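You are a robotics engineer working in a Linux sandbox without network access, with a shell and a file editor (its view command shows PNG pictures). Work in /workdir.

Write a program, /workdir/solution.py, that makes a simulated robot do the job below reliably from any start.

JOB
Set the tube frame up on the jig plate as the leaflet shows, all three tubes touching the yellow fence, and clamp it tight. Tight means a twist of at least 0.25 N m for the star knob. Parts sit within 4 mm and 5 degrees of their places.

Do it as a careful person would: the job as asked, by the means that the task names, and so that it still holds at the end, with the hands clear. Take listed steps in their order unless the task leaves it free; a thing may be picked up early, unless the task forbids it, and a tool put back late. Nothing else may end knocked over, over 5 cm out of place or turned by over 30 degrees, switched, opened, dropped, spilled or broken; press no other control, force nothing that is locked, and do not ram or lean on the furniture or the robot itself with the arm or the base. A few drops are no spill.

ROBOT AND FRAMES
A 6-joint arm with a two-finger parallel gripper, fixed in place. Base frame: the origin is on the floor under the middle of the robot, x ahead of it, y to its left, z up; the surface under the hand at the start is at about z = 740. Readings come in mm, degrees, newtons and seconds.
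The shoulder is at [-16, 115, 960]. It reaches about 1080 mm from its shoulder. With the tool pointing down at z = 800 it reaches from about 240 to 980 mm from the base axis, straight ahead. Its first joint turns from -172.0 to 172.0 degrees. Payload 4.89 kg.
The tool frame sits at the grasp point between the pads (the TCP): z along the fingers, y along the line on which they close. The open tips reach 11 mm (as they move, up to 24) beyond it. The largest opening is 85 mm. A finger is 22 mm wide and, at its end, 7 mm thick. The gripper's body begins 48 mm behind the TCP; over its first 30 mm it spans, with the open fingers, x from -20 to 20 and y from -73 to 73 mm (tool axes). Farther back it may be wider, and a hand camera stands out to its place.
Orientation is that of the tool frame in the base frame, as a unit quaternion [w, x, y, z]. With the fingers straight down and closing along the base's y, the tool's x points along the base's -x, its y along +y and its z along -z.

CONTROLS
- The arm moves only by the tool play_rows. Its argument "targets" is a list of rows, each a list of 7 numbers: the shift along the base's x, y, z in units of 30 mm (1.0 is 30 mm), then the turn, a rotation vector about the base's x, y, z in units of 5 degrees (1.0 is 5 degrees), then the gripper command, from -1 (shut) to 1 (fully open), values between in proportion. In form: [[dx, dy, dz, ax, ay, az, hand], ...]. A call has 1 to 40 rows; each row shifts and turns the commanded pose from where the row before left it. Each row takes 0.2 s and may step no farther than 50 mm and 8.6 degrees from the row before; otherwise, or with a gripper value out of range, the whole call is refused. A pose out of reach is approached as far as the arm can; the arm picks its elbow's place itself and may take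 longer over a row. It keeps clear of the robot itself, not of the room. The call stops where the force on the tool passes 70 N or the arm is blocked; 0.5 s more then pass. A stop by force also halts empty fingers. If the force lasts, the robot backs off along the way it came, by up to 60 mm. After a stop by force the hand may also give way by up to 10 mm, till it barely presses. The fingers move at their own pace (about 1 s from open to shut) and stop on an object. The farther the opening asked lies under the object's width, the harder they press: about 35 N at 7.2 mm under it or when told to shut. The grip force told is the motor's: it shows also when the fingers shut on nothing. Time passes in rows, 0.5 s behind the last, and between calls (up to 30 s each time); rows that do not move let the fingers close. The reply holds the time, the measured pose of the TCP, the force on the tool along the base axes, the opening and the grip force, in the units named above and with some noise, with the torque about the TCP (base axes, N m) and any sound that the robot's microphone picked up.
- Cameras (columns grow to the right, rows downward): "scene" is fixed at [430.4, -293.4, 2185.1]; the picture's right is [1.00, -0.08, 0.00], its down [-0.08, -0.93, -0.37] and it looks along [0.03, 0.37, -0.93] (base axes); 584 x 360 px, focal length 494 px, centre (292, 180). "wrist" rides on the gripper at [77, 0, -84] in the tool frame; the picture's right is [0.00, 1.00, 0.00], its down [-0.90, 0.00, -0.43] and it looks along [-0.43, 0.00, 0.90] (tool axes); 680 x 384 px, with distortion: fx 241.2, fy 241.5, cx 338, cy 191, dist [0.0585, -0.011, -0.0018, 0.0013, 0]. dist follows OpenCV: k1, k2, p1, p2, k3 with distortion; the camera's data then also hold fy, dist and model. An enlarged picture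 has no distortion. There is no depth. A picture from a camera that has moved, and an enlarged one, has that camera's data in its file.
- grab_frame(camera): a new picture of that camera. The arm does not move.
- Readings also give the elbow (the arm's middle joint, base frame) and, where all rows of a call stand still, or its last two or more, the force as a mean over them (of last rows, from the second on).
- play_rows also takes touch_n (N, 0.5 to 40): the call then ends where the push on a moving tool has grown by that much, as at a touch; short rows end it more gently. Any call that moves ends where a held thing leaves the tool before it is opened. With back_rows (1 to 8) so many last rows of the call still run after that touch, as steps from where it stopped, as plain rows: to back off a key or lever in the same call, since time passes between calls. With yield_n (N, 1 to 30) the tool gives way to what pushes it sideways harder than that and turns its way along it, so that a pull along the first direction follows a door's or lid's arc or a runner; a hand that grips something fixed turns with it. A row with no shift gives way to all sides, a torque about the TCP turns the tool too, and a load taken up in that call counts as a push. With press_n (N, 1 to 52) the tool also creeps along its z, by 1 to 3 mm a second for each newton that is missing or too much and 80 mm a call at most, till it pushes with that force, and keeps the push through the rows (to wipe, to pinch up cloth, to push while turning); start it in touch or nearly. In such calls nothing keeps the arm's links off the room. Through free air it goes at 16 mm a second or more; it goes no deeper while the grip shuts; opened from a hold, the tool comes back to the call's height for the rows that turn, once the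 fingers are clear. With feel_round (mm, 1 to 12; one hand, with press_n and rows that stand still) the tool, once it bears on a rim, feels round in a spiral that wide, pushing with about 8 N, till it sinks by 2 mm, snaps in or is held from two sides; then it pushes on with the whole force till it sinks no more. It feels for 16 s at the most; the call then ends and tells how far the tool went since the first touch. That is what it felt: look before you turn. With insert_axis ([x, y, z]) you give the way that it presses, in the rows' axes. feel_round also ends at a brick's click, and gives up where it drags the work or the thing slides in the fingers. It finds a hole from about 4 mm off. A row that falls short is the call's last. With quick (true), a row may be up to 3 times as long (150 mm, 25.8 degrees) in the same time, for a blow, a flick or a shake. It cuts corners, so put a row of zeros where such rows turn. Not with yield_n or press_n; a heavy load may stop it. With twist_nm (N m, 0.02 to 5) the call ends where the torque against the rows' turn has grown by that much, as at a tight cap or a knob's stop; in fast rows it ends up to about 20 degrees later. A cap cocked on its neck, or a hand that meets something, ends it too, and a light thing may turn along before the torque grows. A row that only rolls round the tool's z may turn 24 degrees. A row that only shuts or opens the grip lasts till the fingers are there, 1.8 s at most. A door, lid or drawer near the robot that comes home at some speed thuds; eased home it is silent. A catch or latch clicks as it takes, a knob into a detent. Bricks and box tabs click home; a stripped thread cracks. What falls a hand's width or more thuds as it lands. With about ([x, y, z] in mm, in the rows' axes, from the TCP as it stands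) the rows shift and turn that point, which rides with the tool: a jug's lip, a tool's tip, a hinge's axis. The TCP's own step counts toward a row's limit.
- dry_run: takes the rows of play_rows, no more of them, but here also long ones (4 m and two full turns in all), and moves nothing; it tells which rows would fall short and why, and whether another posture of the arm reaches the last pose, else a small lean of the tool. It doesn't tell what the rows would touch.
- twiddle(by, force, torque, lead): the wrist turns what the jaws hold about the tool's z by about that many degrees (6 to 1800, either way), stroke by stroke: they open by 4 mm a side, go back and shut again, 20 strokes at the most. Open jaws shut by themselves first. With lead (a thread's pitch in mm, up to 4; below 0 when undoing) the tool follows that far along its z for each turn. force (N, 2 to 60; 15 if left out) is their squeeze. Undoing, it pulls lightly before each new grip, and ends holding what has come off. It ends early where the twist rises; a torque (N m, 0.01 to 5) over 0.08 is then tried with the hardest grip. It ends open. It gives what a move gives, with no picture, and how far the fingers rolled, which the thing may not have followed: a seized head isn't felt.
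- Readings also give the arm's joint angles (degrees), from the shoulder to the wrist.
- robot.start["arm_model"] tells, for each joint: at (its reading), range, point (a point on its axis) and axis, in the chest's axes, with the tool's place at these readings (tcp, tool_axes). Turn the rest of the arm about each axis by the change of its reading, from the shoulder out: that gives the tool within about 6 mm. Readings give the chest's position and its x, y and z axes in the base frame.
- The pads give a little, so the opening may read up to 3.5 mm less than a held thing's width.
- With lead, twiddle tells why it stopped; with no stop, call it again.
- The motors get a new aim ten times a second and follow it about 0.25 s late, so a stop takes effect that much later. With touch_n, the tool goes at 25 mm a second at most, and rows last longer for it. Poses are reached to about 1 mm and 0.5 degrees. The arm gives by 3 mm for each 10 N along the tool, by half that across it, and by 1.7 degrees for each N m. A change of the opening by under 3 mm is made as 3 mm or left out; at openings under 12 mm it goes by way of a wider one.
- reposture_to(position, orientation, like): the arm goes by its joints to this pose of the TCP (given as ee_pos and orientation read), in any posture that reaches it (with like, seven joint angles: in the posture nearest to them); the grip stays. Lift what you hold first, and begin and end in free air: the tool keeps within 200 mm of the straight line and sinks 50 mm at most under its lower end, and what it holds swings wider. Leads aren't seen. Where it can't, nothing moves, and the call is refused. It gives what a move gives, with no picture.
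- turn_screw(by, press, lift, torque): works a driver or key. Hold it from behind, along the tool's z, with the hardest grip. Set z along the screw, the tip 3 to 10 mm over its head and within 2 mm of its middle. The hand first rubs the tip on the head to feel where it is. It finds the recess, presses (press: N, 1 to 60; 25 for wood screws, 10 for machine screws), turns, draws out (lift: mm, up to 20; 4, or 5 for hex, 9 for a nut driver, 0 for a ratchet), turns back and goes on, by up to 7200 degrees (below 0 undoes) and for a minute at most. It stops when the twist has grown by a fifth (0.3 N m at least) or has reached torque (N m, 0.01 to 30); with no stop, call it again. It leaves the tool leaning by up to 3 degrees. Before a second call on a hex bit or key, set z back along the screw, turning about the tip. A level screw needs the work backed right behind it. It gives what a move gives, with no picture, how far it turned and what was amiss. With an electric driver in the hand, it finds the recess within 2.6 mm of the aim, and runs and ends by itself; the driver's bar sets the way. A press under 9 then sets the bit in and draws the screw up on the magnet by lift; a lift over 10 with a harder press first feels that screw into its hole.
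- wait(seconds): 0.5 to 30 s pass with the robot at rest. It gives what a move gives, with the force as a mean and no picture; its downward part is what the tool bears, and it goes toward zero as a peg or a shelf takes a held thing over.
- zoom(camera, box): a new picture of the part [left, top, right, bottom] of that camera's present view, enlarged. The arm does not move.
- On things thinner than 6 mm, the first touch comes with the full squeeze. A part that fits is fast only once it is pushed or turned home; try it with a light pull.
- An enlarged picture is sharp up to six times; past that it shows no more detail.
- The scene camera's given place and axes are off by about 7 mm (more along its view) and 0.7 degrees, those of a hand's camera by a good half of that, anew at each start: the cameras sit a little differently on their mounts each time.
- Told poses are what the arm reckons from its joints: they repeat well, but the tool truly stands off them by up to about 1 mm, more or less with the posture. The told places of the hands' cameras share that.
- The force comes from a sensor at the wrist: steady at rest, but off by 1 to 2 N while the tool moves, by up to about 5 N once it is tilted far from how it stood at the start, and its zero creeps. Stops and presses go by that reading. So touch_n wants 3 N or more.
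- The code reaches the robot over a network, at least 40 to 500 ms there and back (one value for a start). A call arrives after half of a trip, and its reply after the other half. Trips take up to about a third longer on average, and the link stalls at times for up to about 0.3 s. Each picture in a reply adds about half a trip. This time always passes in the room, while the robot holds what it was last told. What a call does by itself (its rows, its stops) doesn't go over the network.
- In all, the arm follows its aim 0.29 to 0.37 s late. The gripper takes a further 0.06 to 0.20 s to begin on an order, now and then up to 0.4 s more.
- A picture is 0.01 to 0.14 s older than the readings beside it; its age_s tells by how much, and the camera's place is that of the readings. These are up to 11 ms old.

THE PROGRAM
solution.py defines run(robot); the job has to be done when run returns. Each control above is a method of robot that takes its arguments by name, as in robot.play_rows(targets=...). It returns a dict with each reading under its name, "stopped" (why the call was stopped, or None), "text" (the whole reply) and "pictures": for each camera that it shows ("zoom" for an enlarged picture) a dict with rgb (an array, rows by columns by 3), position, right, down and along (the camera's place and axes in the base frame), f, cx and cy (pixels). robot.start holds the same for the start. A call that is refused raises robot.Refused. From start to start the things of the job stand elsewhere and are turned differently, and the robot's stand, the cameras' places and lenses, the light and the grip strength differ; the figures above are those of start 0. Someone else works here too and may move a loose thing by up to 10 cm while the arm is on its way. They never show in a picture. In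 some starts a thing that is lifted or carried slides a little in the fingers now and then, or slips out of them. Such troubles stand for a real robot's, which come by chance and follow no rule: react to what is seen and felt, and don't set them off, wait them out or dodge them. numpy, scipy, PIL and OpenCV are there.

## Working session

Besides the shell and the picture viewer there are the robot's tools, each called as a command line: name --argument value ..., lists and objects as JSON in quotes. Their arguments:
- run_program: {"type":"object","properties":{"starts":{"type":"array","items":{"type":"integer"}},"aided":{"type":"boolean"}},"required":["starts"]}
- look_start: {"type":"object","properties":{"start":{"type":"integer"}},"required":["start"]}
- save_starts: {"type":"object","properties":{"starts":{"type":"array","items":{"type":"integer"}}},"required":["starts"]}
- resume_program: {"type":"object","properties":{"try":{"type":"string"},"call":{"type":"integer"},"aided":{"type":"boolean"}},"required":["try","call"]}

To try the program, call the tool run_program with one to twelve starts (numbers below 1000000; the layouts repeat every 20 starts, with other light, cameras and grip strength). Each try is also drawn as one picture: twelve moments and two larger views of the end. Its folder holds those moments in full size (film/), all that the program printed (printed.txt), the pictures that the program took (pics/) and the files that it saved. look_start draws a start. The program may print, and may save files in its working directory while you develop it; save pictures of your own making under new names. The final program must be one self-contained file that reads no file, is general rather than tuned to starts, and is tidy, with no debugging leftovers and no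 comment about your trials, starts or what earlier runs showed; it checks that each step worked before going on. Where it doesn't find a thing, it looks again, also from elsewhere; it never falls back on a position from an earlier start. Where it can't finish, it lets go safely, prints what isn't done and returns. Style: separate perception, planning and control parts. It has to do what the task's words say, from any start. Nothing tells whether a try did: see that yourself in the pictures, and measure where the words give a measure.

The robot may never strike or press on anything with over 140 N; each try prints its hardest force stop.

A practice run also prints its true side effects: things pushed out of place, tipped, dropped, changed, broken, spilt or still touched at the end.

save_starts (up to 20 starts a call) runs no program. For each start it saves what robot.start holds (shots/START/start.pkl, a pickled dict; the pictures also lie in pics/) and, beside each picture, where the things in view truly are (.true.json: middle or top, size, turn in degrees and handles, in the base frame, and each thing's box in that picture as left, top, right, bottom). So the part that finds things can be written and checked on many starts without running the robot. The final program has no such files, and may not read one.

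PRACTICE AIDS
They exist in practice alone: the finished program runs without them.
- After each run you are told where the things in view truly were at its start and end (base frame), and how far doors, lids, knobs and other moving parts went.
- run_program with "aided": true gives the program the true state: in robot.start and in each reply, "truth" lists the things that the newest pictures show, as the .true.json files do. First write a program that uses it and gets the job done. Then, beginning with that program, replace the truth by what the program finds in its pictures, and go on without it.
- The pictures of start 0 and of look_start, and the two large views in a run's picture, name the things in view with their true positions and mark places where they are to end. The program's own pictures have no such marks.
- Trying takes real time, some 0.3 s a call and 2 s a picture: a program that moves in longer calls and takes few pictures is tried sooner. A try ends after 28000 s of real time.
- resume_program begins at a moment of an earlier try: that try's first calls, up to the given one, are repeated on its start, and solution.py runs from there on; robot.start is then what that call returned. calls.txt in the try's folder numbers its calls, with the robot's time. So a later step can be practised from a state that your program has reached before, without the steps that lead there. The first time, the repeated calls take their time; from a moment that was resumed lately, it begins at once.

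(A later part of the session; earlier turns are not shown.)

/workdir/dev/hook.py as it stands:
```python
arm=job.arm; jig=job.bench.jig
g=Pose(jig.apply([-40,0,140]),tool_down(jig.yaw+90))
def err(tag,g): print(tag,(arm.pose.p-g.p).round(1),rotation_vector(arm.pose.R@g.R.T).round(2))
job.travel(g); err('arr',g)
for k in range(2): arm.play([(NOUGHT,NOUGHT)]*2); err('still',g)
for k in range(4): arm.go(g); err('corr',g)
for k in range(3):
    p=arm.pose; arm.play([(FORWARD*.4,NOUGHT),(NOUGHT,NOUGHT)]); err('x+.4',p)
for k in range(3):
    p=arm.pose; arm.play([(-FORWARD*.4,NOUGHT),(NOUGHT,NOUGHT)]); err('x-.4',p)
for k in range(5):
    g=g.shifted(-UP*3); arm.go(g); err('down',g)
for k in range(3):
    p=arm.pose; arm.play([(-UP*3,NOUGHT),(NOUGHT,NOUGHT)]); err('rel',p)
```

```bash
cd /workdir/dev && ls -la && wc -l p*.py dev_tail.py && cat mk.sh && cat p0_head.py
```

```text
total 3892
drwxr-xr-x 2 agent agent    4096 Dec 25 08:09 .
drwxr-xr-x 7 agent agent    4096 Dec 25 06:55 ..
-rw-r--r-- 1 agent agent 1555745 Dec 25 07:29 a.pkl
-rw-r--r-- 1 agent agent 1728592 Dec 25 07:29 b.pkl
-rw-r--r-- 1 agent agent   18394 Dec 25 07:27 bench0.pkl
-rw-r--r-- 1 agent agent   18370 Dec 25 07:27 bench1.pkl
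-rw-r--r-- 1 agent agent   18362 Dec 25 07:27 bench10.pkl
-rw-r--r-- 1 agent agent   18370 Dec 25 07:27 bench11.pkl
-rw-r--r-- 1 agent agent   18362 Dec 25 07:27 bench12.pkl
-rw-r--r-- 1 agent agent   18370 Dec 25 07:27 bench13.pkl
-rw-r--r-- 1 agent agent   18386 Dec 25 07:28 bench14.pkl
-rw-r--r-- 1 agent agent   18378 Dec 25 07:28 bench15.pkl
-rw-r--r-- 1 agent agent   18354 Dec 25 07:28 bench16.pkl
-rw-r--r-- 1 agent agent   18362 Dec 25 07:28 bench17.pkl
-rw-r--r-- 1 agent agent   18378 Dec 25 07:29 bench18.pkl
-rw-r--r-- 1 agent agent   18362 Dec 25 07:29 bench19.pkl
-rw-r--r-- 1 agent agent   18386 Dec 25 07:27 bench2.pkl
-rw-r--r-- 1 agent agent   18378 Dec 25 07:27 bench3.pkl
-rw-r--r-- 1 agent agent   18378 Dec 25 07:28 bench4.pkl
-rw-r--r-- 1 agent agent   18386 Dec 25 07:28 bench5.pkl
-rw-r--r-- 1 agent agent   18378 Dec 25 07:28 bench7.pkl
-rw-r--r-- 1 agent agent   18362 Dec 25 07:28 bench8.pkl
-rw-r--r-- 1 agent agent   18370 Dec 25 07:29 bench9.pkl
-rw-r--r-- 1 agent agent    3094 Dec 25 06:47 cal0.py
-rw-r--r-- 1 agent agent     943 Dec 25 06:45 common.py
-rw-r--r-- 1 agent agent   74997 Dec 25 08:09 core.py
-rw-r--r-- 1 agent agent    1511 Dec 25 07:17 data.py
-rw-r--r-- 1 agent agent    2123 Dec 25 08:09 dev_tail.py
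-rw-r--r-- 1 agent agent     674 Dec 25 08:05 hook.py
-rw-r--r-- 1 agent agent    1150 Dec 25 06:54 job0.py
-rw-r--r-- 1 agent agent    1058 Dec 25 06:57 job1.py
-rw-r--r-- 1 agent agent    2281 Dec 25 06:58 job2.py
-rw-r--r-- 1 agent agent     390 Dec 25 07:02 job3.py
-rw-r--r-- 1 agent agent    1172 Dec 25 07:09 job4.py
-rw-r--r-- 1 agent agent    1182 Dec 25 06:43 lib0.py
-rw-r--r-- 1 agent agent    1782 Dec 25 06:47 m1.py
-rw-r--r-- 1 agent agent     960 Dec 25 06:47 m2.py
-rw-r--r-- 1 agent agent     246 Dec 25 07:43 mk.sh
-rw-r--r-- 1 agent agent     564 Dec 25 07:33 o1.txt
-rw-r--r-- 1 agent agent     623 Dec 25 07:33 o2.txt
-rw-r--r-- 1 agent agent   11410 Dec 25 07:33 p0_head.py
-rw-r--r-- 1 agent agent    9816 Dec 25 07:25 p1_view.py
-rw-r--r-- 1 agent agent   18426 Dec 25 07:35 p2_parts.py
-rw-r--r-- 1 agent agent    3351 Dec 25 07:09 p3_plan.py
-rw-r--r-- 1 agent agent   12412 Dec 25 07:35 p3b_plan.py
-rw-r--r-- 1 agent agent    4480 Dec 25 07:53 p4_arm.py
-rw-r--r-- 1 agent agent   15102 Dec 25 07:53 p5_job.py
-rw-r--r-- 1 agent agent      15 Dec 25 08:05 resume.txt
-rw-r--r-- 1 agent agent     464 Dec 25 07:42 show.py
-rw-r--r-- 1 agent agent     600 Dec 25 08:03 show2.py
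-rw-r--r-- 1 agent agent     759 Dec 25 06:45 t1.py
-rw-r--r-- 1 agent agent     958 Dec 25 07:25 t10.py
-rw-r--r-- 1 agent agent     769 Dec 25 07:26 t11.py
-rw-r--r-- 1 agent agent    1256 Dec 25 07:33 t12.py
-rw-r--r-- 1 agent agent     321 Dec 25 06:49 t2.py
-rw-r--r-- 1 agent agent     464 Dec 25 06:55 t3.py
-rw-r--r-- 1 agent agent     846 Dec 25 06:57 t4.py
-rw-r--r-- 1 agent agent     684 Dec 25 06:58 t5.py
-rw-r--r-- 1 agent agent     213 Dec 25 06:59 t6.py
-rw-r--r-- 1 agent agent     828 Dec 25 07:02 t7.py
-rw-r--r-- 1 agent agent    1233 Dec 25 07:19 t8.py
-rw-r--r-- 1 agent agent    1120 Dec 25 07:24 t9.py
-rw-r--r-- 1 agent agent     224 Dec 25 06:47 x0.npy
  304 p0_head.py
  201 p1_view.py
  348 p2_parts.py
   61 p3_plan.py
  254 p3b_plan.py
   99 p4_arm.py
  319 p5_job.py
   42 dev_tail.py
 1628 total
cd /workdir/dev
cat p0_head.py p1_view.py p2_parts.py p3_plan.py p3b_plan.py p4_arm.py p5_job.py > core.py
if [ "$1" = final ]; then cp core.py ../solution.py; else cat core.py dev_tail.py > ../solution.py; fi
cd ..; python3 -c "import solution"
"""Set a tube frame up on a jig plate and clamp it.

The leaflet's steps: four stop pins into the plate, two long tubes against pins and
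fence, the short tube between them along the fence, the clamp bar over the stud, the
star knob screwed down on it.

Parts of this file: geometry, perception, planning, control, the job.
Lengths are in mm, angles in degrees, forces in N.  The jig frame has its origin at the
foot of the stud, x away from the fence, z up.
"""
from dataclasses import dataclass
from functools import lru_cache
from itertools import product
from typing import Callable

import cv2
import numpy as np
from scipy import ndimage
from scipy.optimize import least_squares
from scipy.spatial.transform import Rotation

# ======================================================================================
# Geometry
# ======================================================================================

TABLE_Z_GUESS = 740.0
PLATE_HEIGHT = 24.0
PLATE_X, PLATE_Y = (-160.0, 110.0), (-125.0, 125.0)
FENCE_X, FENCE_Y, FENCE_HEIGHT = (-157.0, -137.0), (-110.0, 110.0), 12.0
HOLE_RADIUS = 8.0
HOLES = np.array([[x, y, 0.0] for x in (-75, -25, 25, 75) for y in (-100, -50, 0, 50, 100)])
STUD_HEIGHT = 56.0
RACK_X, RACK_Y, RACK_HEIGHT = (167.0, 213.0), (-115.0, 115.0), 22.0
BENCH_X, BENCH_Y = (-660.0, 620.0), (-300.0, 420.0)
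LEAFLET_WIDTH, LEAFLET_LEAN = 420.0, 30.0

PIN_RADIUS, PIN_HEAD, PIN_SHANK = 12.5, 24.0, 14.0
TUBE_SIDE, LONG_TUBE_LENGTH, SHORT_TUBE_LENGTH = 30.0, 200.0, 113.0
BAR_LENGTH, BAR_WIDTH, BAR_HEIGHT = 170.0, 25.0, 14.0
KNOB_FLATS, KNOB_STAR, KNOB_HUB = 37.0, 15.0, 16.0

CAMERA_IN_TOOL = np.array([77.0, 0.0, -84.0])
FORWARD, LEFT, UP = np.eye(3)
NOUGHT = np.zeros(3)


def turn(axis, degrees):
    """Rotation matrix about an axis."""
    axis = np.asarray(axis, float)
    return Rotation.from_rotvec(axis / np.linalg.norm(axis) * degrees, degrees=True).as_matrix()


def rotation(vector):
    return Rotation.from_rotvec(vector, degrees=True).as_matrix()


def rotation_vector(matrix):
    return Rotation.from_matrix(matrix).as_rotvec(degrees=True)


def wrap(angle, period=360.0):
    return (angle + period / 2) % period - period / 2


def bearing(vector):
    return float(np.degrees(np.arctan2(vector[1], vector[0])))


def heading(yaw):
    return np.array([np.cos(np.radians(yaw)), np.sin(np.radians(yaw)), 0.0])


def ring(count):
    """Unit vectors round the z axis."""
    angles = np.linspace(0, 2 * np.pi, count, endpoint=False)
    return np.stack([np.cos(angles), np.sin(angles), np.zeros(count)], axis=1)


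def tool_down(yaw, lean=0.0):
    """Tool axes, fingers down, camera on the side opposite to `yaw`.

    A positive lean swings the fingers towards the camera's side.
    """
    return turn(UP, yaw) @ np.diag([-1.0, 1.0, -1.0]) @ turn(LEFT, lean)


@dataclass
class Pose:
    """A rigid placement: position p and axes R (columns)."""
    p: np.ndarray
    R: np.ndarray

    @staticmethod
    def flat(position, yaw=0.0):
        return Pose(np.array(position, float), turn(UP, yaw))

    @property
    def yaw(self):
        return bearing(self.R[:, 0])

    def apply(self, points):
        return np.asarray(points, float) @ self.R.T + self.p

    def local(self, points):
        return (np.asarray(points, float) - self.p) @ self.R

    def inverse(self):
        return Pose(-self.R.T @ self.p, self.R.T)

    def shifted(self, shift):
        return Pose(self.p + shift, self.R)

    def __matmul__(self, other):
        return Pose(self.apply(other.p), self.R @ other.R)


def distance(one, other):
    return float(np.linalg.norm(one.p - other.p))


def angle_between(one, other):
    """The angle between two unit vectors."""
    return float(np.degrees(np.arccos(np.clip(one @ other, -1, 1))))


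@dataclass
class Solid:
    """A box whose edges along z are rounded off: a cylinder if it has no flats."""
    pose: Pose
    half: np.ndarray
    radius: float = 0.0

    @staticmethod
    def box(x, y, z):
        spans = np.array([x, y, z], float)
        return Solid(Pose.flat(spans.mean(axis=1)), np.abs(spans[:, 1] - spans[:, 0]) / 2)

    @staticmethod
    def cylinder(radius, z):
        return Solid(Pose.flat([0, 0, np.mean(z)]), np.array([0, 0, abs(z[1] - z[0]) / 2]), radius)

    def placed(self, pose):
        return Solid(pose @ self.pose, self.half, self.radius)

    def distance(self, points):
        """Signed distance from the surface, negative inside."""
        q = np.abs(self.pose.local(points)) - self.half
        x, y, top = q[..., 0], q[..., 1], q[..., 2]
        side = np.hypot(np.maximum(x, 0), np.maximum(y, 0)) + np.minimum(np.maximum(x, y), 0) - self.radius
        return np.hypot(np.maximum(side, 0), np.maximum(top, 0)) + np.minimum(np.maximum(side, top), 0)

    def skin(self, spacing):
        """Points all over the surface."""
        reach = self.half + [self.radius, self.radius, 0]
        grid = np.array(list(product(*(np.linspace(-r, r, int(np.ceil(2 * r / spacing)) + 1) for r in reach))))
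        grid = grid[np.any(np.isclose(np.abs(grid), reach), axis=1)]
        if self.radius:
            grid[:, :2] *= np.minimum(1, self.radius / np.maximum(np.hypot(grid[:, 0], grid[:, 1]), 1e-6))[:, None]
        return self.pose.apply(grid)


def clearance(points, solids):
    """Each point's distance from the nearest solid."""
    return np.min([solid.distance(points) for solid in solids] or [np.full(points.shape[:-1], np.inf)], axis=0)


def tip_reach(opening):
    """How far the finger tips reach beyond the TCP."""
    return float(np.interp(opening, [0, 25, 37, 45, 55, 70, 85], [24, 23.8, 23, 22, 20.2, 16.5, 11]))


def finger_solids(opening):
    """Pads, their backs and the knuckles, in the tool frame."""
    tip, face = tip_reach(opening), opening / 2
    return [Solid.box((-half_width, half_width), (side * (face + inner), side * (face + outer)), (tip - top, tip - bottom))
            for half_width, inner, outer, bottom, top in ((11, 0, 7, 0, 38), (8, 7, 13.2, 6, 43), (14, 0, 13, 38, 62),
                                                          (11, 13, 33, 44, 62))
            for side in (-1, 1)]


def palm_solids():
    """Linkage, housing, camera and wrist flange, in the tool frame."""
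    return [Solid.box((-19, 19), (-70, 70), (-95, -46)), Solid.box((-55, 0), (-20, 20), (-122, -84)),
            Solid.box((30, 100), (-20, 20), (-125, -82)), Solid.cylinder(42, (-200, -90))]


def jig_solids():
    """Plate, fence, stud and pin rack, in the jig frame."""
    table = -PLATE_HEIGHT
    return [Solid.box(PLATE_X, PLATE_Y, (table, 0)), Solid.box(FENCE_X, FENCE_Y, (0, FENCE_HEIGHT)),
            Solid.cylinder(10, (0, 8)), Solid.cylinder(5, (0, STUD_HEIGHT)),
            Solid.box(RACK_X, RACK_Y, (table, table + RACK_HEIGHT)), Solid.box((178, 202), (-138, 138), (table, table + 6))]


def leaflet_solids():
    """The leaning board and its prop; the origin is the middle of its lower edge, y points behind it."""
    x = (-LEAFLET_WIDTH / 2 - 3, LEAFLET_WIDTH / 2 + 3)
    board = Solid.box(x, (0, 25), (0, 310)).placed(Pose(NOUGHT, turn(FORWARD, -LEAFLET_LEAN)))
    return [board, Solid.box(x, (40, 195), (0, 65)), Solid.box(x, (90, 190), (0, 150)), Solid.box(x, (140, 180), (0, 240))]


@dataclass(eq=False)
class Shape:
    """A kind of part, centred on the piece of it that is gripped.

    `hull` spans the outline that stands out in a picture.  `tint` combines the colour channels
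    so that the part is brighter than what is round it; blur makes it look smaller there by
    `shrinkage` pixels.  `rests` are the ways in which it can lie (axes, height of its centre),
    the proper one first.  `size` is that of the gripped piece.
    """
    name: str
    count: int
    solids: list
    hull: np.ndarray
    tint: Callable
    shrinkage: float
    rests: list
    size: tuple
    is_round: bool = False
    longest_edge: float = np.inf

    @property
    def length(self):
        return max(self.size)


def redness(red, green, _blue):
    return red - 1.3 * green


def blueness(red, _green, blue):
    return blue - red


def steeliness(_red, _green, blue):
    return blue


def blackness(red, green, blue):
    return -green - 1.5 * np.abs(red - 0.9 * blue)


def beam_shape(name, count, length, width, height, tint, shrinkage, outline_levels):
    hull = np.array(list(product((-length / 2, length / 2), (-width / 2, width / 2), outline_levels)))
    rests = [(np.eye(3), height / 2)] + [(turn(FORWARD, 90), width / 2)] * (width != height)
    body = Solid.box((-length / 2, length / 2), (-width / 2, width / 2), (-height / 2, height / 2))
    return Shape(name, count, [body], hull, tint, shrinkage, rests, (length, width, height))


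def pin_shape():
    half, chamfer = PIN_HEAD / 2, 2.0
    hull = np.concatenate([ring(48) * radius + UP * z for radius, z in
                           ((PIN_RADIUS, -half), (PIN_RADIUS, half - chamfer), (PIN_RADIUS - chamfer, half))])
    solids = [Solid.cylinder(PIN_RADIUS, (-half, half)), Solid.cylinder(HOLE_RADIUS, (-half - PIN_SHANK, -half))]
    rests = [(np.eye(3), half + PIN_SHANK), (turn(LEFT, 90), PIN_RADIUS), (turn(LEFT, 180), half)]
    return Shape("stop pin", 4, solids, hull, redness, 0.3, rests, (2 * PIN_RADIUS, 2 * PIN_RADIUS, PIN_HEAD), True)


def knob_shape():
    half = KNOB_STAR / 2
    star = ring(96) * (18.5 + 2.4 * np.cos(6 * np.linspace(0, 2 * np.pi, 96, endpoint=False)))[:, None]
    hull = np.concatenate([star + UP * half, star - UP * half, ring(48) * 10.7 - UP * (half + KNOB_HUB)])
    solids = [Solid.cylinder(20.5, (-half, half)), Solid.cylinder(10.7, (-half - KNOB_HUB, -half))]
    rests = [(np.eye(3), half + KNOB_HUB), (turn(LEFT, 90) @ turn(UP, 90), KNOB_FLATS / 2), (turn(LEFT, 180), half)]
    return Shape("star knob", 1, solids, hull, blackness, 0.4, rests, (42.0, KNOB_FLATS, KNOB_STAR), True, 3.0)


PIN = pin_shape()
KNOB = knob_shape()
LONG_TUBE = beam_shape("long tube", 2, LONG_TUBE_LENGTH, TUBE_SIDE, TUBE_SIDE, steeliness, 0.0, [TUBE_SIDE / 2])
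SHORT_TUBE = beam_shape("short tube", 1, SHORT_TUBE_LENGTH, TUBE_SIDE, TUBE_SIDE, steeliness, 0.0, [TUBE_SIDE / 2])
BAR = beam_shape("clamp bar", 1, BAR_LENGTH, BAR_WIDTH, BAR_HEIGHT, blueness, 0.0, [-BAR_HEIGHT / 2, BAR_HEIGHT / 2])
SHAPES = (PIN, LONG_TUBE, SHORT_TUBE, BAR, KNOB)


@dataclass(eq=False)
class Part:
    """A part where it was seen; `support` (0 to 1) is the share of its outline that the pictures bear out."""
    shape: Shape
    pose: Pose
    support: float = 0.0

    def solids(self):
        return [solid.placed(self.pose) for solid in self.shape.solids]

    def blinds(self):
        """The pieces of the part that may hide some of its own outline."""
        return self.solids()[1:] if self.shape is PIN else []


@dataclass(eq=False)
class Step:
    """One part of the leaflet and its place in the jig frame."""
    shape: Shape
    place: Pose


TUBE_Y = 100 - PIN_RADIUS - TUBE_SIDE / 2
STEPS = ([Step(PIN, Pose.flat([x, y, PIN_HEAD / 2])) for y in (100, -100) for x in (-75, 25)]
         + [Step(LONG_TUBE, Pose.flat([FENCE_X[1] + LONG_TUBE_LENGTH / 2, y, TUBE_SIDE / 2])) for y in (TUBE_Y, -TUBE_Y)]
         + [Step(SHORT_TUBE, Pose.flat([FENCE_X[1] + TUBE_SIDE / 2, 0, TUBE_SIDE / 2], 90)),
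            Step(BAR, Pose.flat([0, 0, TUBE_SIDE + BAR_HEIGHT / 2], 90)),
            Step(KNOB, Pose.flat([0, 0, TUBE_SIDE + BAR_HEIGHT + KNOB_HUB + KNOB_STAR / 2]))])
```

```bash
cd /workdir/dev && cat p1_view.py
```

```text
# ======================================================================================
# Perception: pictures
# ======================================================================================

class View:
    """A picture and the camera that took it.

    `mount` corrects the told camera: shift and rotation vector in the camera's own axes.
    `screens` are solids that may stand in the way of the camera.
    """

    def __init__(self, picture, mount=np.zeros(6), screens=()):
        self.screens = list(screens)
        self.rgb = np.asarray(picture["rgb"], np.float32)
        axes = np.array([picture["right"], picture["down"], picture["along"]], float).T
        self.told = Pose(np.array(picture["position"], float), Rotation.from_matrix(axes).as_matrix())
        self.f = float(picture["f"])
        self.centre = np.array([picture["cx"], picture["cy"]], float)
        if "dist" in picture:
            lens = np.array([[self.f, 0, self.centre[0]],
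                             [0, picture.get("fy", self.f), self.centre[1]], [0, 0, 1.0]])
            ideal = lens.copy()
            ideal[1, 1] = self.f
            self.rgb = cv2.undistort(self.rgb, lens, np.array(picture["dist"], float), None, ideal)
        self.tints = {}
        self.remount(mount)

    def remount(self, mount):
        self.camera = self.told @ Pose(np.asarray(mount[:3]), rotation(mount[3:6]))

    def project(self, points):
        q = self.camera.local(points)
        return q[..., :2] / np.maximum(q[..., 2:], 1e-3) * self.f + self.centre

    def on_level(self, pixels, z):
        """Where the rays through these pixels meet the level plane at height z."""
        flat = (np.asarray(pixels, float) - self.centre) / self.f
        rays = np.concatenate([flat, np.ones(flat.shape[:-1] + (1,))], axis=-1) @ self.camera.R.T
        return self.camera.p + rays * ((z - self.camera.p[2]) / np.minimum(rays[..., 2:], -1e-3))

    def contains(self, points, border=2):
        uv = self.project(points)
        height, width = self.rgb.shape[:2]
        return ((uv[..., 0] >= border) & (uv[..., 0] < width - border)
                & (uv[..., 1] >= border) & (uv[..., 1] < height - border))

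    def sample(self, points, image=None):
        """Values of the picture (or a map of its size) at 3D points; NaN outside of it."""
        image = self.rgb if image is None else image
        uv = np.clip(self.project(points), -1e4, 1e4).astype(np.float32)
        grid = uv.reshape(-1, uv.shape[-2], 2)
        values = cv2.remap(image, grid[..., 0], grid[..., 1], cv2.INTER_LINEAR, borderValue=(np.nan,) * 4)
        return values.reshape(uv.shape[:-1] + image.shape[2:])

    def shows(self, points, solids=()):
        """Whether each point is in the picture, with no screen and none of the solids before it."""
        shares = np.concatenate([np.linspace(0.02, 0.2, 10), np.linspace(0.24, 0.92, 18)])
        rays = points[:, None] + (self.camera.p - points)[:, None] * shares[None, :, None]
        return self.contains(points) & (clearance(rays, self.screens + list(solids)).min(axis=1) > -1.0)

    def mm_per_pixel(self, points):
        return self.camera.local(points)[..., 2] / self.f

    def tinted(self, tint):
        """A tint's map, scaled so that the brightness of the picture does not matter."""
        if tint not in self.tints:
            self.tints[tint] = tint(*cv2.split(self.rgb)) / max(float(self.rgb.mean()), 40.0)
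        return self.tints[tint]


def hsv_of(rgb):
    """Hue (degrees), saturation and value (0 to 1)."""
    hsv = cv2.cvtColor(np.nan_to_num(rgb).astype(np.float32) / 255, cv2.COLOR_RGB2HSV)
    return hsv[..., 0], hsv[..., 1], hsv[..., 2]


def blobs(mask, least):
    """Pixel coordinates (column, row) of each connected region with at least so many pixels."""
    count, labels, stats, _ = cv2.connectedComponentsWithStats(mask.astype(np.uint8))
    return [np.argwhere(labels == k)[:, ::-1].astype(float)
            for k in range(1, count) if stats[k, cv2.CC_STAT_AREA] >= least]


def bounding_rectangle(points):
    """Centre, length, width and direction of the smallest rectangle round level points."""
    centre, (a, b), angle = cv2.minAreaRect(points[:, :2].astype(np.float32))
    return np.array(centre), max(a, b), min(a, b), angle if a >= b else angle + 90


def disc(radius):
    size = 2 * int(round(radius)) + 1
    return cv2.getStructuringElement(cv2.MORPH_ELLIPSE, (size, size))


# ======================================================================================
# Perception: the jig
# ======================================================================================

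def find_jig_roughly(view, plate_z):
    """The jig frame from its yellow fence and the grey plate beside it, or None."""
    hue, saturation, value = hsv_of(view.rgb)
    yellowish = (hue > 33) & (hue < 64) & (value > 0.3)
    grey = (((saturation < 0.25) | (np.abs(hue - 215) < 45)) & (value < 0.62)).astype(np.float32)
    patch = np.stack(np.meshgrid(np.linspace(-110, 90, 12), np.linspace(-100, 100, 12), [0.0]), -1).reshape(-1, 3)
    best, best_score = None, 0.0
    for least in np.arange(0.4, 0.81, 0.05):
        yellow = cv2.morphologyEx((yellowish & (saturation > least)).astype(np.uint8), cv2.MORPH_CLOSE, disc(3))
        for pixels in blobs(yellow, 40):
            centre, length, width, direction = bounding_rectangle(view.on_level(pixels, plate_z + FENCE_HEIGHT))
            if not (180 < length < 260 and 8 < width < 45):
                continue
            sides = [Pose.flat(np.append(centre, plate_z) - np.mean(FENCE_X) * heading(yaw), yaw)
                     for yaw in (direction + 90, direction - 90)]
            greys = [np.nan_to_num(view.sample(side.apply(patch), grey)).mean() for side in sides]
            score = max(greys) - abs(length - np.ptp(FENCE_Y)) / 100 - width / 200
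            if max(greys) > max(0.6, min(greys) + 0.15) and score > best_score:
                best, best_score = sides[int(np.argmax(greys))], score
    return best


def dark_spots(view, z):
    """Centres, on the level z, of the dark spots that are about as large as a plate hole."""
    grey = view.rgb.mean(axis=2)
    dark = grey < 0.6 * cv2.medianBlur(grey.astype(np.uint8), 61)
    spots = []
    for pixels in blobs(cv2.morphologyEx(dark.astype(np.uint8), cv2.MORPH_OPEN, disc(1)), 20):
        centre, length, width, _ = bounding_rectangle(view.on_level(pixels, z))
        if 8 < width and length < 22:
            spots.append(np.append(centre, z))
    return np.array(spots).reshape(-1, 3)


def snap_to_holes(view, jig):
    """Move a rough jig frame onto the hole pattern that the view shows, or None."""
    spots = dark_spots(view, jig.p[2])
    if len(spots) < 10:
        return None
    best, best_count = None, 9
    for yaw in jig.yaw + np.arange(-8, 8.1, 2):
        holes = Pose.flat(jig.p, yaw).apply(HOLES)
        offsets = (spots[:, None] - holes[None]).reshape(-1, 3)
        for shift in offsets[np.linalg.norm(offsets, axis=1) < 35]:
            count = np.sum(np.linalg.norm(offsets - shift, axis=1) < 7)
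            if count > best_count:
                best, best_count = Pose.flat(jig.p + shift, yaw), count
    if best is None:
        return None
    distances = np.linalg.norm(spots[:, None] - best.apply(HOLES)[None], axis=2)
    spot_index, hole_index = np.nonzero(distances < 9)
    pixels = view.project(spots[spot_index])
    fit = least_squares(lambda x: (view.project(Pose.flat(x[:3], x[3]).apply(HOLES[hole_index])) - pixels).ravel(),
                        np.append(best.p, best.yaw), loss="soft_l1")
    return Pose.flat(fit.x[:3], fit.x[3])


def fit_hole(view, centre, radius=HOLE_RADIUS, reach=5.0):
    """Centre of the dark, level hole of this radius near `centre`, or None."""
    rays = ring(48)
    design = np.column_stack([rays[:, :2], np.ones(len(rays))])
    for window in (reach, 2.0, 1.3):
        radii = np.arange(radius - window, radius + window, 0.1)
        profiles = view.sample(centre + rays[:, None] * radii[None, :, None]).mean(axis=2)
        if np.isnan(profiles).any():
            return None
        slopes = ndimage.gaussian_filter1d(profiles, 2.5, axis=1, order=1, mode="nearest")
        found = radii[slopes.argmax(axis=1)]
        solution = np.array([0.0, 0.0, radius])
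        for scale in (2.0, 1.0, 0.5, 0.25, 0.25):
            weights = 1 / np.sqrt(1 + ((design @ solution - found) / scale) ** 2)
            solution = np.linalg.lstsq(design * weights[:, None], found * weights, rcond=None)[0]
        centre = centre + [solution[0], solution[1], 0.0]
    scatter = np.percentile(np.abs(design @ solution - found), 80)
    return centre if scatter < 0.5 and abs(solution[2] - radius) < 0.6 else None


def sight_holes(view, jig):
    """Jig-frame places and pixels of the plate holes that show in full."""
    places, pixels = [], []
    for hole in HOLES:
        centre = fit_hole(view, jig.apply(hole))
        if centre is not None:
            places.append(hole)
            pixels.append(view.project(centre))
    return np.array(places).reshape(-1, 3), np.array(pixels).reshape(-1, 2)


def calibrate(sightings, jig):
    """Jig frame, camera mount and residual (pixels) from (view, places, pixels) of several poses."""
    def residuals(x):
        frame = Pose.flat(x[6:9], x[9])
        errors = [x[:3] / 10, x[3:6]]
        for view, places, pixels in sightings:
            view.remount(x[:6])
            errors.append((view.project(frame.apply(places)) - pixels).ravel())
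        return np.concatenate(errors)

    fit = least_squares(residuals, np.concatenate([np.zeros(6), jig.p, [jig.yaw]]), loss="soft_l1", f_scale=0.4)
    error = float(np.median(np.abs(residuals(fit.x)[6:])))
    return Pose.flat(fit.x[6:9], fit.x[9]), fit.x[:6], error
```

```bash
cd /workdir/dev && cat p2_parts.py
```

```text
# ======================================================================================
# Perception: fitting a part's outline
# ======================================================================================

FLAT = (30.0, 30.0, 0.01, 0.01, 0.01, 30.0)
FREE = (30.0, 30.0, 10.0, 10.0, 10.0, 30.0)
LEAST_SUPPORT = 0.55


def outline(view, part):
    """Points along the part's silhouette, their outward directions in the picture and their side (0 to 3)."""
    hull = part.shape.hull
    corners = part.pose.apply(hull)
    uv = view.project(corners)
    start = cv2.convexHull(uv.astype(np.float32), returnPoints=False).ravel()
    end = np.roll(start, -1)
    along = uv[end] - uv[start]
    normals = along[:, ::-1] * [1, -1] / np.maximum(np.linalg.norm(along, axis=1), 1e-6)[:, None]
    normals *= np.sign(np.sum(normals * (uv[start] - uv[start].mean(axis=0)), axis=1))[:, None]
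    lengths = np.linalg.norm(corners[end] - corners[start], axis=1)
    lengths *= np.linalg.norm(hull[end, :2] - hull[start, :2], axis=1) < part.shape.longest_edge
    weights = np.minimum(lengths, 60.0)
    marks = np.concatenate([[0], np.cumsum(weights)])
    stations = (np.arange(72) + 0.5) / 72 * marks[-1]
    edge = np.searchsorted(marks, stations) - 1
    share = (stations - marks[edge]) / weights[edge]
    points = corners[start[edge]] + share[:, None] * (corners[end[edge]] - corners[start[edge]])
    angles = np.degrees(np.arctan2(normals[:, 1], normals[:, 0]))
    sides = np.round((angles[edge] - angles[lengths.argmax()]) / 90).astype(int) % 4
    return points, normals[edge], sides


def edge_offsets(view, shape, points, normals, window):
    """How far outside each outline point (mm) the tint falls off most steeply; NaN where it does not."""
    scale = view.mm_per_pixel(points)
    reach = np.maximum(window / scale, 3.0)
    steps = np.linspace(-1, 1, 41)
    uv = view.project(points)[:, None] + normals[:, None] * (reach[:, None] * steps)[..., None]
    image = view.tinted(shape.tint)
    ahead, behind = (cv2.remap(image, *np.moveaxis((uv + shift * normals[:, None]).astype(np.float32), -1, 0),
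                               cv2.INTER_LINEAR, borderMode=cv2.BORDER_REPLICATE) for shift in (1.2, -1.2))
    fall = ndimage.gaussian_filter1d(behind - ahead, 1.5, axis=1, mode="nearest")
    best = (fall * np.exp(-0.7 * steps ** 2)).argmax(axis=1)
    rows = np.arange(len(points))
    near = np.clip(best[:, None] + np.arange(-4, 5), 0, 40)
    best = near[rows, fall[rows[:, None], near].argmax(axis=1)]
    inner = np.clip(best, 1, 39)
    left, peak, right = (fall[rows, inner + k] for k in (-1, 0, 1))
    fraction = np.clip(0.5 * (left - right) / np.minimum(left - 2 * peak + right, -1e-9), -1, 1)
    offsets = ((steps[inner] + fraction / 20) * reach + shape.shrinkage) * scale
    return np.where((peak > 0.04) & (best == inner), offsets, np.nan)


def fit_part(views, part, freedom, solids, axes=np.eye(3), windows=(6.0, 4.0, 2.5, 1.5, 1.2), least_sides=3):
    """Move a part until its outline lies on the edges in the views.

    `freedom` is the expected size of the three shifts and three turns about `axes`; `solids`
    may hide some of the outline.
    """
    stiffness = np.diag(1 / np.square(freedom))
    change, pose = np.zeros(6), part.pose
    for window in windows:
        normal_matrix, gradient = stiffness.copy(), -stiffness @ change
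        for view in views:
            points, normals, _ = outline(view, Part(part.shape, pose))
            offsets = edge_offsets(view, part.shape, points, normals, window)
            good = np.isfinite(offsets) & view.shows(points, solids + Part(part.shape, pose).blinds())
            points, normals, offsets = points[good], normals[good], offsets[good]
            flat = (view.project(points) - view.centre) / view.f
            pushes = np.column_stack([normals, -np.sum(normals * flat, axis=1)]) @ view.camera.R.T
            jacobian = np.column_stack([pushes @ axes, np.radians(np.cross(points - pose.p, pushes)) @ axes])
            weights = 1 / (1 + (offsets / (0.4 * window)) ** 2) ** 2 / 0.5 ** 2
            normal_matrix += jacobian.T @ (jacobian * weights[:, None])
            gradient += jacobian.T @ (offsets * weights)
        change = change + np.linalg.solve(normal_matrix, gradient)
        pose = Pose(part.pose.p + axes @ change[:3], rotation(axes @ change[3:]) @ part.pose.R)
    fitted = Part(part.shape, pose)
    fitted.support = min(outline_support(view, fitted, solids, least_sides) for view in views)
    return fitted


def outline_support(view, part, solids, least_sides):
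    """Mean of how well the whole outline, and its worst side, lie on edges."""
    points, normals, sides = outline(view, part)
    shown = view.shows(points, solids + part.blinds())
    offsets = np.nan_to_num(edge_offsets(view, part.shape, points, normals, 2.0), nan=9.0)
    hits = np.exp(-0.5 * (offsets / np.maximum(0.6, 0.9 * view.mm_per_pixel(points))) ** 2)
    by_side = [hits[shown & (sides == side)].mean() for side in range(4) if np.sum(shown & (sides == side)) >= 3]
    if len(by_side) < least_sides:
        return 0.0
    return float(hits[shown].mean() + min(by_side)) / 2


def shank_evidence(view, pin):
    """How much more of bare steel shows where a pin's shank should be than at its other end."""
    spots = np.array([[x, y, -z] for x, y in ((0, 0), (3, 0), (-3, 0), (0, 3), (0, -3)) for z in (17, 20, 23)])
    _, saturation, value = hsv_of(view.sample(pin.pose.apply([spots, -spots])))
    shank, other_end = np.mean((saturation < 0.27) * value, axis=1)
    return float(shank - other_end)


# ======================================================================================
# Perception: finding things on the bench
# ======================================================================================

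CELL = 2.0


def bench_grid(jig, z):
    """Points of the level z (jig frame) over the bench, rows along y and columns along x."""
    x, y = np.meshgrid(np.arange(*BENCH_X, CELL), np.arange(*BENCH_Y, CELL))
    return jig.apply(np.stack([x, y, np.full_like(x, z)], axis=-1))


def turned_maps(maps, yaw):
    """Maps turned so that the direction yaw runs along their rows, and the way back for a (column, row)."""
    height, width = maps[0].shape
    cosine, sine = np.abs(heading(yaw)[:2])
    size = (int(width * cosine + height * sine), int(width * sine + height * cosine))
    matrix = cv2.getRotationMatrix2D((width / 2, height / 2), yaw, 1.0)
    matrix[:, 2] += np.array(size) / 2 - [width / 2, height / 2]
    back = cv2.invertAffineTransform(matrix)
    return [cv2.warpAffine(image, matrix, size) for image in maps], lambda cell: back @ np.append(cell, 1.0)


def strip_mean(image, x, y):
    """For each cell, the mean over the strip that spans x and y (mm) from it."""
    size = (max(1, round((x[1] - x[0]) / CELL)), max(1, round((y[1] - y[0]) / CELL)))
    shift = [-round(span[0] / CELL + 0.01) - cells // 2 for span, cells in zip((x, y), size)]
    return np.roll(cv2.blur(image, size, borderType=cv2.BORDER_CONSTANT), shift, axis=(1, 0))


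def peaks(score, least):
    """(score, (column, row)) of the best cell of each region that scores at least so much."""
    return [(score[cells[:, 1].astype(int), cells[:, 0].astype(int)].max(),
             cells[score[cells[:, 1].astype(int), cells[:, 0].astype(int)].argmax()])
            for cells in blobs(score > least, 1)]


def wood_mask(view):
    hue, saturation, value = hsv_of(view.rgb)
    return ((hue > 18) & (hue < 50) & (saturation > 0.24) & (saturation < 0.66) & (value > 0.2)).astype(np.float32)


def find_table(views, jig):
    """Outline (jig frame) of the wooden top round the jig."""
    grid = bench_grid(jig, -PLATE_HEIGHT)
    wood = np.max([np.nan_to_num(view.sample(grid, wood_mask(view))) for view in views], axis=0) > 0.5
    cells = max(blobs(cv2.morphologyEx(wood.astype(np.uint8), cv2.MORPH_OPEN, disc(6)), 1), key=len)
    return cv2.convexHull((cells * CELL + [BENCH_X[0], BENCH_Y[0]]).astype(np.float32))


def find_leaflet(views, jig):
    """Frame of the leaflet, from its white lower edge with wood before it and at its ends; or None."""
    grid = bench_grid(jig, -PLATE_HEIGHT)
    woods, whites = [], []
    for view in views:
        _, saturation, value = hsv_of(view.rgb)
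        wood = wood_mask(view)
        white = (saturation < 0.2) & (value > 0.85 * np.median(value[wood > 0]))
        woods.append(np.nan_to_num(view.sample(grid, wood)))
        whites.append(np.nan_to_num(view.sample(grid, white.astype(np.float32))))
    maps = [np.max(woods, axis=0), np.max(whites, axis=0)]
    half = LEAFLET_WIDTH / 2
    best, best_score = None, 0.55
    for yaw in np.arange(-45, 45.1, 1.0):
        (wood, white), back = turned_maps(maps, yaw)
        edge = np.minimum(strip_mean(white, (-half, half), (1, 7)), strip_mean(wood, (-half, half), (-7, -1)))
        ends = strip_mean(wood, (-half - 40, -half - 10), (0, 12)) + strip_mean(wood, (half + 10, half + 40), (0, 12))
        board = 1 - strip_mean(wood, (60 - half, half - 60), (30, 90))
        score = edge * (0.25 + 0.375 * ends) * np.minimum(board / 0.7, 1)
        if score.max() > best_score:
            place = back(np.unravel_index(score.argmax(), score.shape)[::-1]) * CELL + [BENCH_X[0], BENCH_Y[0]]
            best, best_score = jig @ Pose.flat([*place, -PLATE_HEIGHT], yaw), score.max()
    return best


def tube_guesses(view, jig, z):
    """(shape, centre, yaw) of the bright, colourless strips at the level z that are as large as a tube."""
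    grid = bench_grid(jig, z - jig.p[2])
    colours = view.sample(grid)
    rows, columns = np.nonzero(np.isfinite(colours[..., 0]))
    if not len(rows):
        return []
    window = np.s_[rows.min():rows.max() + 1, columns.min():columns.max() + 1]
    colours, grid = colours[window], grid[window]
    _, saturation, _ = hsv_of(colours)
    blue = np.nan_to_num(colours[..., 2]) / max(float(np.nanmedian(colours[..., 2])), 30.0)
    plain = ((saturation < 0.27) & (blue > 0.8)).astype(np.float32)
    side, found = TUBE_SIDE / 2, []
    for yaw in np.arange(0, 180, 3.0):
        (bright, grey), back = turned_maps([blue, plain], yaw)
        for shape in (LONG_TUBE, SHORT_TUBE):
            half = shape.length / 2
            falls = [strip_mean(bright, (-half, half), sorted((s * (side - 7), s * (side - 1))))
                     - strip_mean(bright, (-half, half), sorted((s * (side + 1), s * (side + 7)))) for s in (-1, 1)]
            falls += [strip_mean(bright, sorted((s * (half - 7), s * (half - 1))), (-10, 10))
                      - strip_mean(bright, sorted((s * (half + 1), s * (half + 7))), (-10, 10)) for s in (-1, 1)]
            score = np.min(falls, axis=0) * (strip_mean(grey, (4 - half, half - 4), (-9, 9)) > 0.93)
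            for value, cell in peaks(score, 0.12):
                centre = grid[0, 0] + jig.R[:, :2] @ back(cell) * CELL
                found.append((value, shape, centre, jig.yaw + yaw))
    guesses = []
    for _, shape, centre, yaw in sorted(found, key=lambda entry: -entry[0]):
        if all(shape is not other or np.linalg.norm(centre - place) > 20 for other, place, _ in guesses):
            guesses.append((shape, centre, yaw))
    return guesses


def colour_blobs(view, shape, z):
    """Pixels of the regions that have the colour of a pin, the bar or the knob."""
    pixel = view.mm_per_pixel(view.on_level(np.array(view.rgb.shape[1::-1]) / 2, z))
    hue, saturation, value = hsv_of(cv2.GaussianBlur(view.rgb, (0, 0), 1.0))
    if shape is PIN:
        mask = (np.abs(wrap(hue - 3)) < 13) & (saturation > 0.45) & (value > 0.15)
    elif shape is BAR:
        mask = (np.abs(hue - 222) < 22) & (saturation > 0.42) & (value > 0.15)
    else:
        fine, coarse = (cv2.morphologyEx(value, cv2.MORPH_CLOSE, disc(min(radius / pixel, 60))) for radius in (10, 32))
        mask = (fine < 0.8 * coarse) & (saturation < 0.3) & (value < 0.5)
    mask = cv2.morphologyEx(mask.astype(np.uint8), cv2.MORPH_OPEN, disc(max(1, (6 if shape is KNOB else 2) / pixel)))
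    return blobs(mask, (900 if shape is BAR else 200) / pixel ** 2)


def resting_poses(shape, centre_on, level, yaw=None):
    """The ways in which a part may lie on a level; centre_on(z) is its centre, were that at the height z."""
    poses = []
    for axes, height in shape.rests:
        if not shape.is_round:
            yaws = [yaw]
        elif abs(axes[2, 2]) < 0.5:
            yaws = np.arange(0, 360, 45)
        else:
            yaws = (0, 20, 40) if shape is KNOB else (0,)
        poses += [Pose(centre_on(level + height), turn(UP, angle) @ axes) for angle in yaws]
    return poses


class Bench:
    """What is known of the work place: the fixed things, and the parts where they were last seen."""

    def __init__(self, jig):
        self.jig = jig
        self.table_z = jig.p[2] - PLATE_HEIGHT
        self.table = None
        self.fixtures = [solid.placed(jig) for solid in jig_solids()]
        self.leaflet = []
        self.loose = []
        self.mounted = {}

    def solids(self, but=None):
        """Everything that stands on the table."""
        parts = [part for part in self.loose + list(self.mounted.values()) if part is not but]
        return self.fixtures + self.leaflet + [solid for part in parts for solid in part.solids()]

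    def hiding(self):
        """The fixed things that may stand between the camera and a part."""
        plate, fence, _, _, rack, _ = self.fixtures
        return [plate, fence, rack] + self.leaflet[:1]

    def from_edge(self, point):
        """How far inside of the table's edge a point is."""
        return cv2.pointPolygonTest(self.table, tuple(map(float, self.jig.local(point)[:2])), True)

    def levels_at(self, point):
        """The heights on which a part near this point may rest."""
        x, y, _ = self.jig.local(point)
        outside = max(PLATE_X[0] - x, x - PLATE_X[1], abs(y) - PLATE_Y[1])
        return [z for z, possible in ((self.table_z, outside > -30), (self.jig.p[2], outside < 20)) if possible]

    def guesses(self, view, shapes):
        """For each thing in the view that may be a part: its shape and the poses that it may have."""
        found = []
        if LONG_TUBE in shapes or SHORT_TUBE in shapes:
            for level in (self.table_z, self.jig.p[2]):
                found += [(shape, [Pose.flat(top - UP * TUBE_SIDE / 2, yaw)])
                          for shape, top, yaw in tube_guesses(view, self.jig, level + TUBE_SIDE)
                          if shape in shapes and level in self.levels_at(top)]
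        for shape in set(shapes) & {PIN, BAR, KNOB}:
            for pixels in colour_blobs(view, shape, self.table_z):
                centre, length, _, yaw = bounding_rectangle(view.on_level(pixels, self.table_z + 15))
                if 0.5 < length / shape.length < 2.4:
                    middle = view.project(np.append(centre, self.table_z + 15))
                    found.append((shape, [pose for level in self.levels_at(np.append(centre, 0)) for pose in
                                          resting_poses(shape, lambda z: view.on_level(middle, z), level, yaw)]))
        return [(shape, poses) for shape, poses in found
                if self.from_edge(poses[0].p) > -60 and view.shows(poses[0].p[None], self.leaflet)[0]]

    def identify(self, view, views, shape, poses):
        """Of the poses that a thing in one view may have, the one that all the views bear out best."""
        hiding = self.hiding()
        fits = [fit_part([view], Part(shape, pose), FLAT, hiding) for pose in poses]
        best = max(part.support for part in fits)
        if best < 0.35:
            return None
        witnesses = [other for other in views if other.shows(poses[0].p[None], hiding)[0]] or [view]
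        witnesses = sorted(witnesses, key=lambda other: other.mm_per_pixel(poses[0].p))[:4]
        scored = []
        for part in fits:
            if part.support > 0.6 * best:
                part = fit_part(witnesses, part, FLAT, hiding, windows=(3.0, 2.0, 1.5))
                supports = sorted(outline_support(other, part, hiding, least_sides=4) for other in witnesses)
                part.support = supports[-1]
                score = np.mean(supports[-3:]) + (0.04 if len(witnesses) > 1 else 0.15) * part.pose.R[2, 2]
                if shape is PIN:
                    score += 0.2 * np.mean([shank_evidence(other, part) for other in witnesses])
                scored.append((score, part))
        return max(scored, key=lambda entry: entry[0])[1]

    def detect(self, views, witnesses=()):
        """The loose parts that the views show in full; further views may bear witness."""
        shapes = {step.shape for step in STEPS if step not in self.mounted}
        parts = []
        for view in views:
            for shape, poses in self.guesses(view, shapes):
                if not any(part.shape is shape and part.support > 0.8 and distance(part.pose, poses[0]) < 22
                           for part in parts + list(self.mounted.values())):
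                    parts += filter(None, [self.identify(view, [*views, *witnesses], shape, poses)])
        return distinct([part for part in parts if part.support > LEAST_SUPPORT])

    def is_gone(self, part, view):
        """Whether the view shows the part's place, and the part is not there."""
        return (view.shows(outline(view, part)[0], self.solids(but=part)).mean() > 0.9
                and fit_part([view], part, FLAT, self.hiding(), windows=(3.0, 1.5)).support < 0.25)

    def update(self, views, witnesses=()):
        """Bring the loose parts up to date; returns those that the views show."""
        seen = self.detect(views, witnesses)
        self.loose = seen + [part for part in self.loose if not any(overlap(part, new) for new in seen)
                             and not any(self.is_gone(part, view) for view in views)]
        return seen


def overlap(one, other):
    """Whether two sightings claim the same place."""
    return any(solid.distance(np.append(b.pose.p[:2], a.pose.p[2])) < 4 for a, b in ((one, other), (other, one))
               for solid in a.solids())


def distinct(parts):
    """The best sighting of each place."""
    kept = []
    for part in sorted(parts, key=lambda part: -part.support):
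        if not any(overlap(part, other) for other in kept):
            kept.append(part)
    return kept
```

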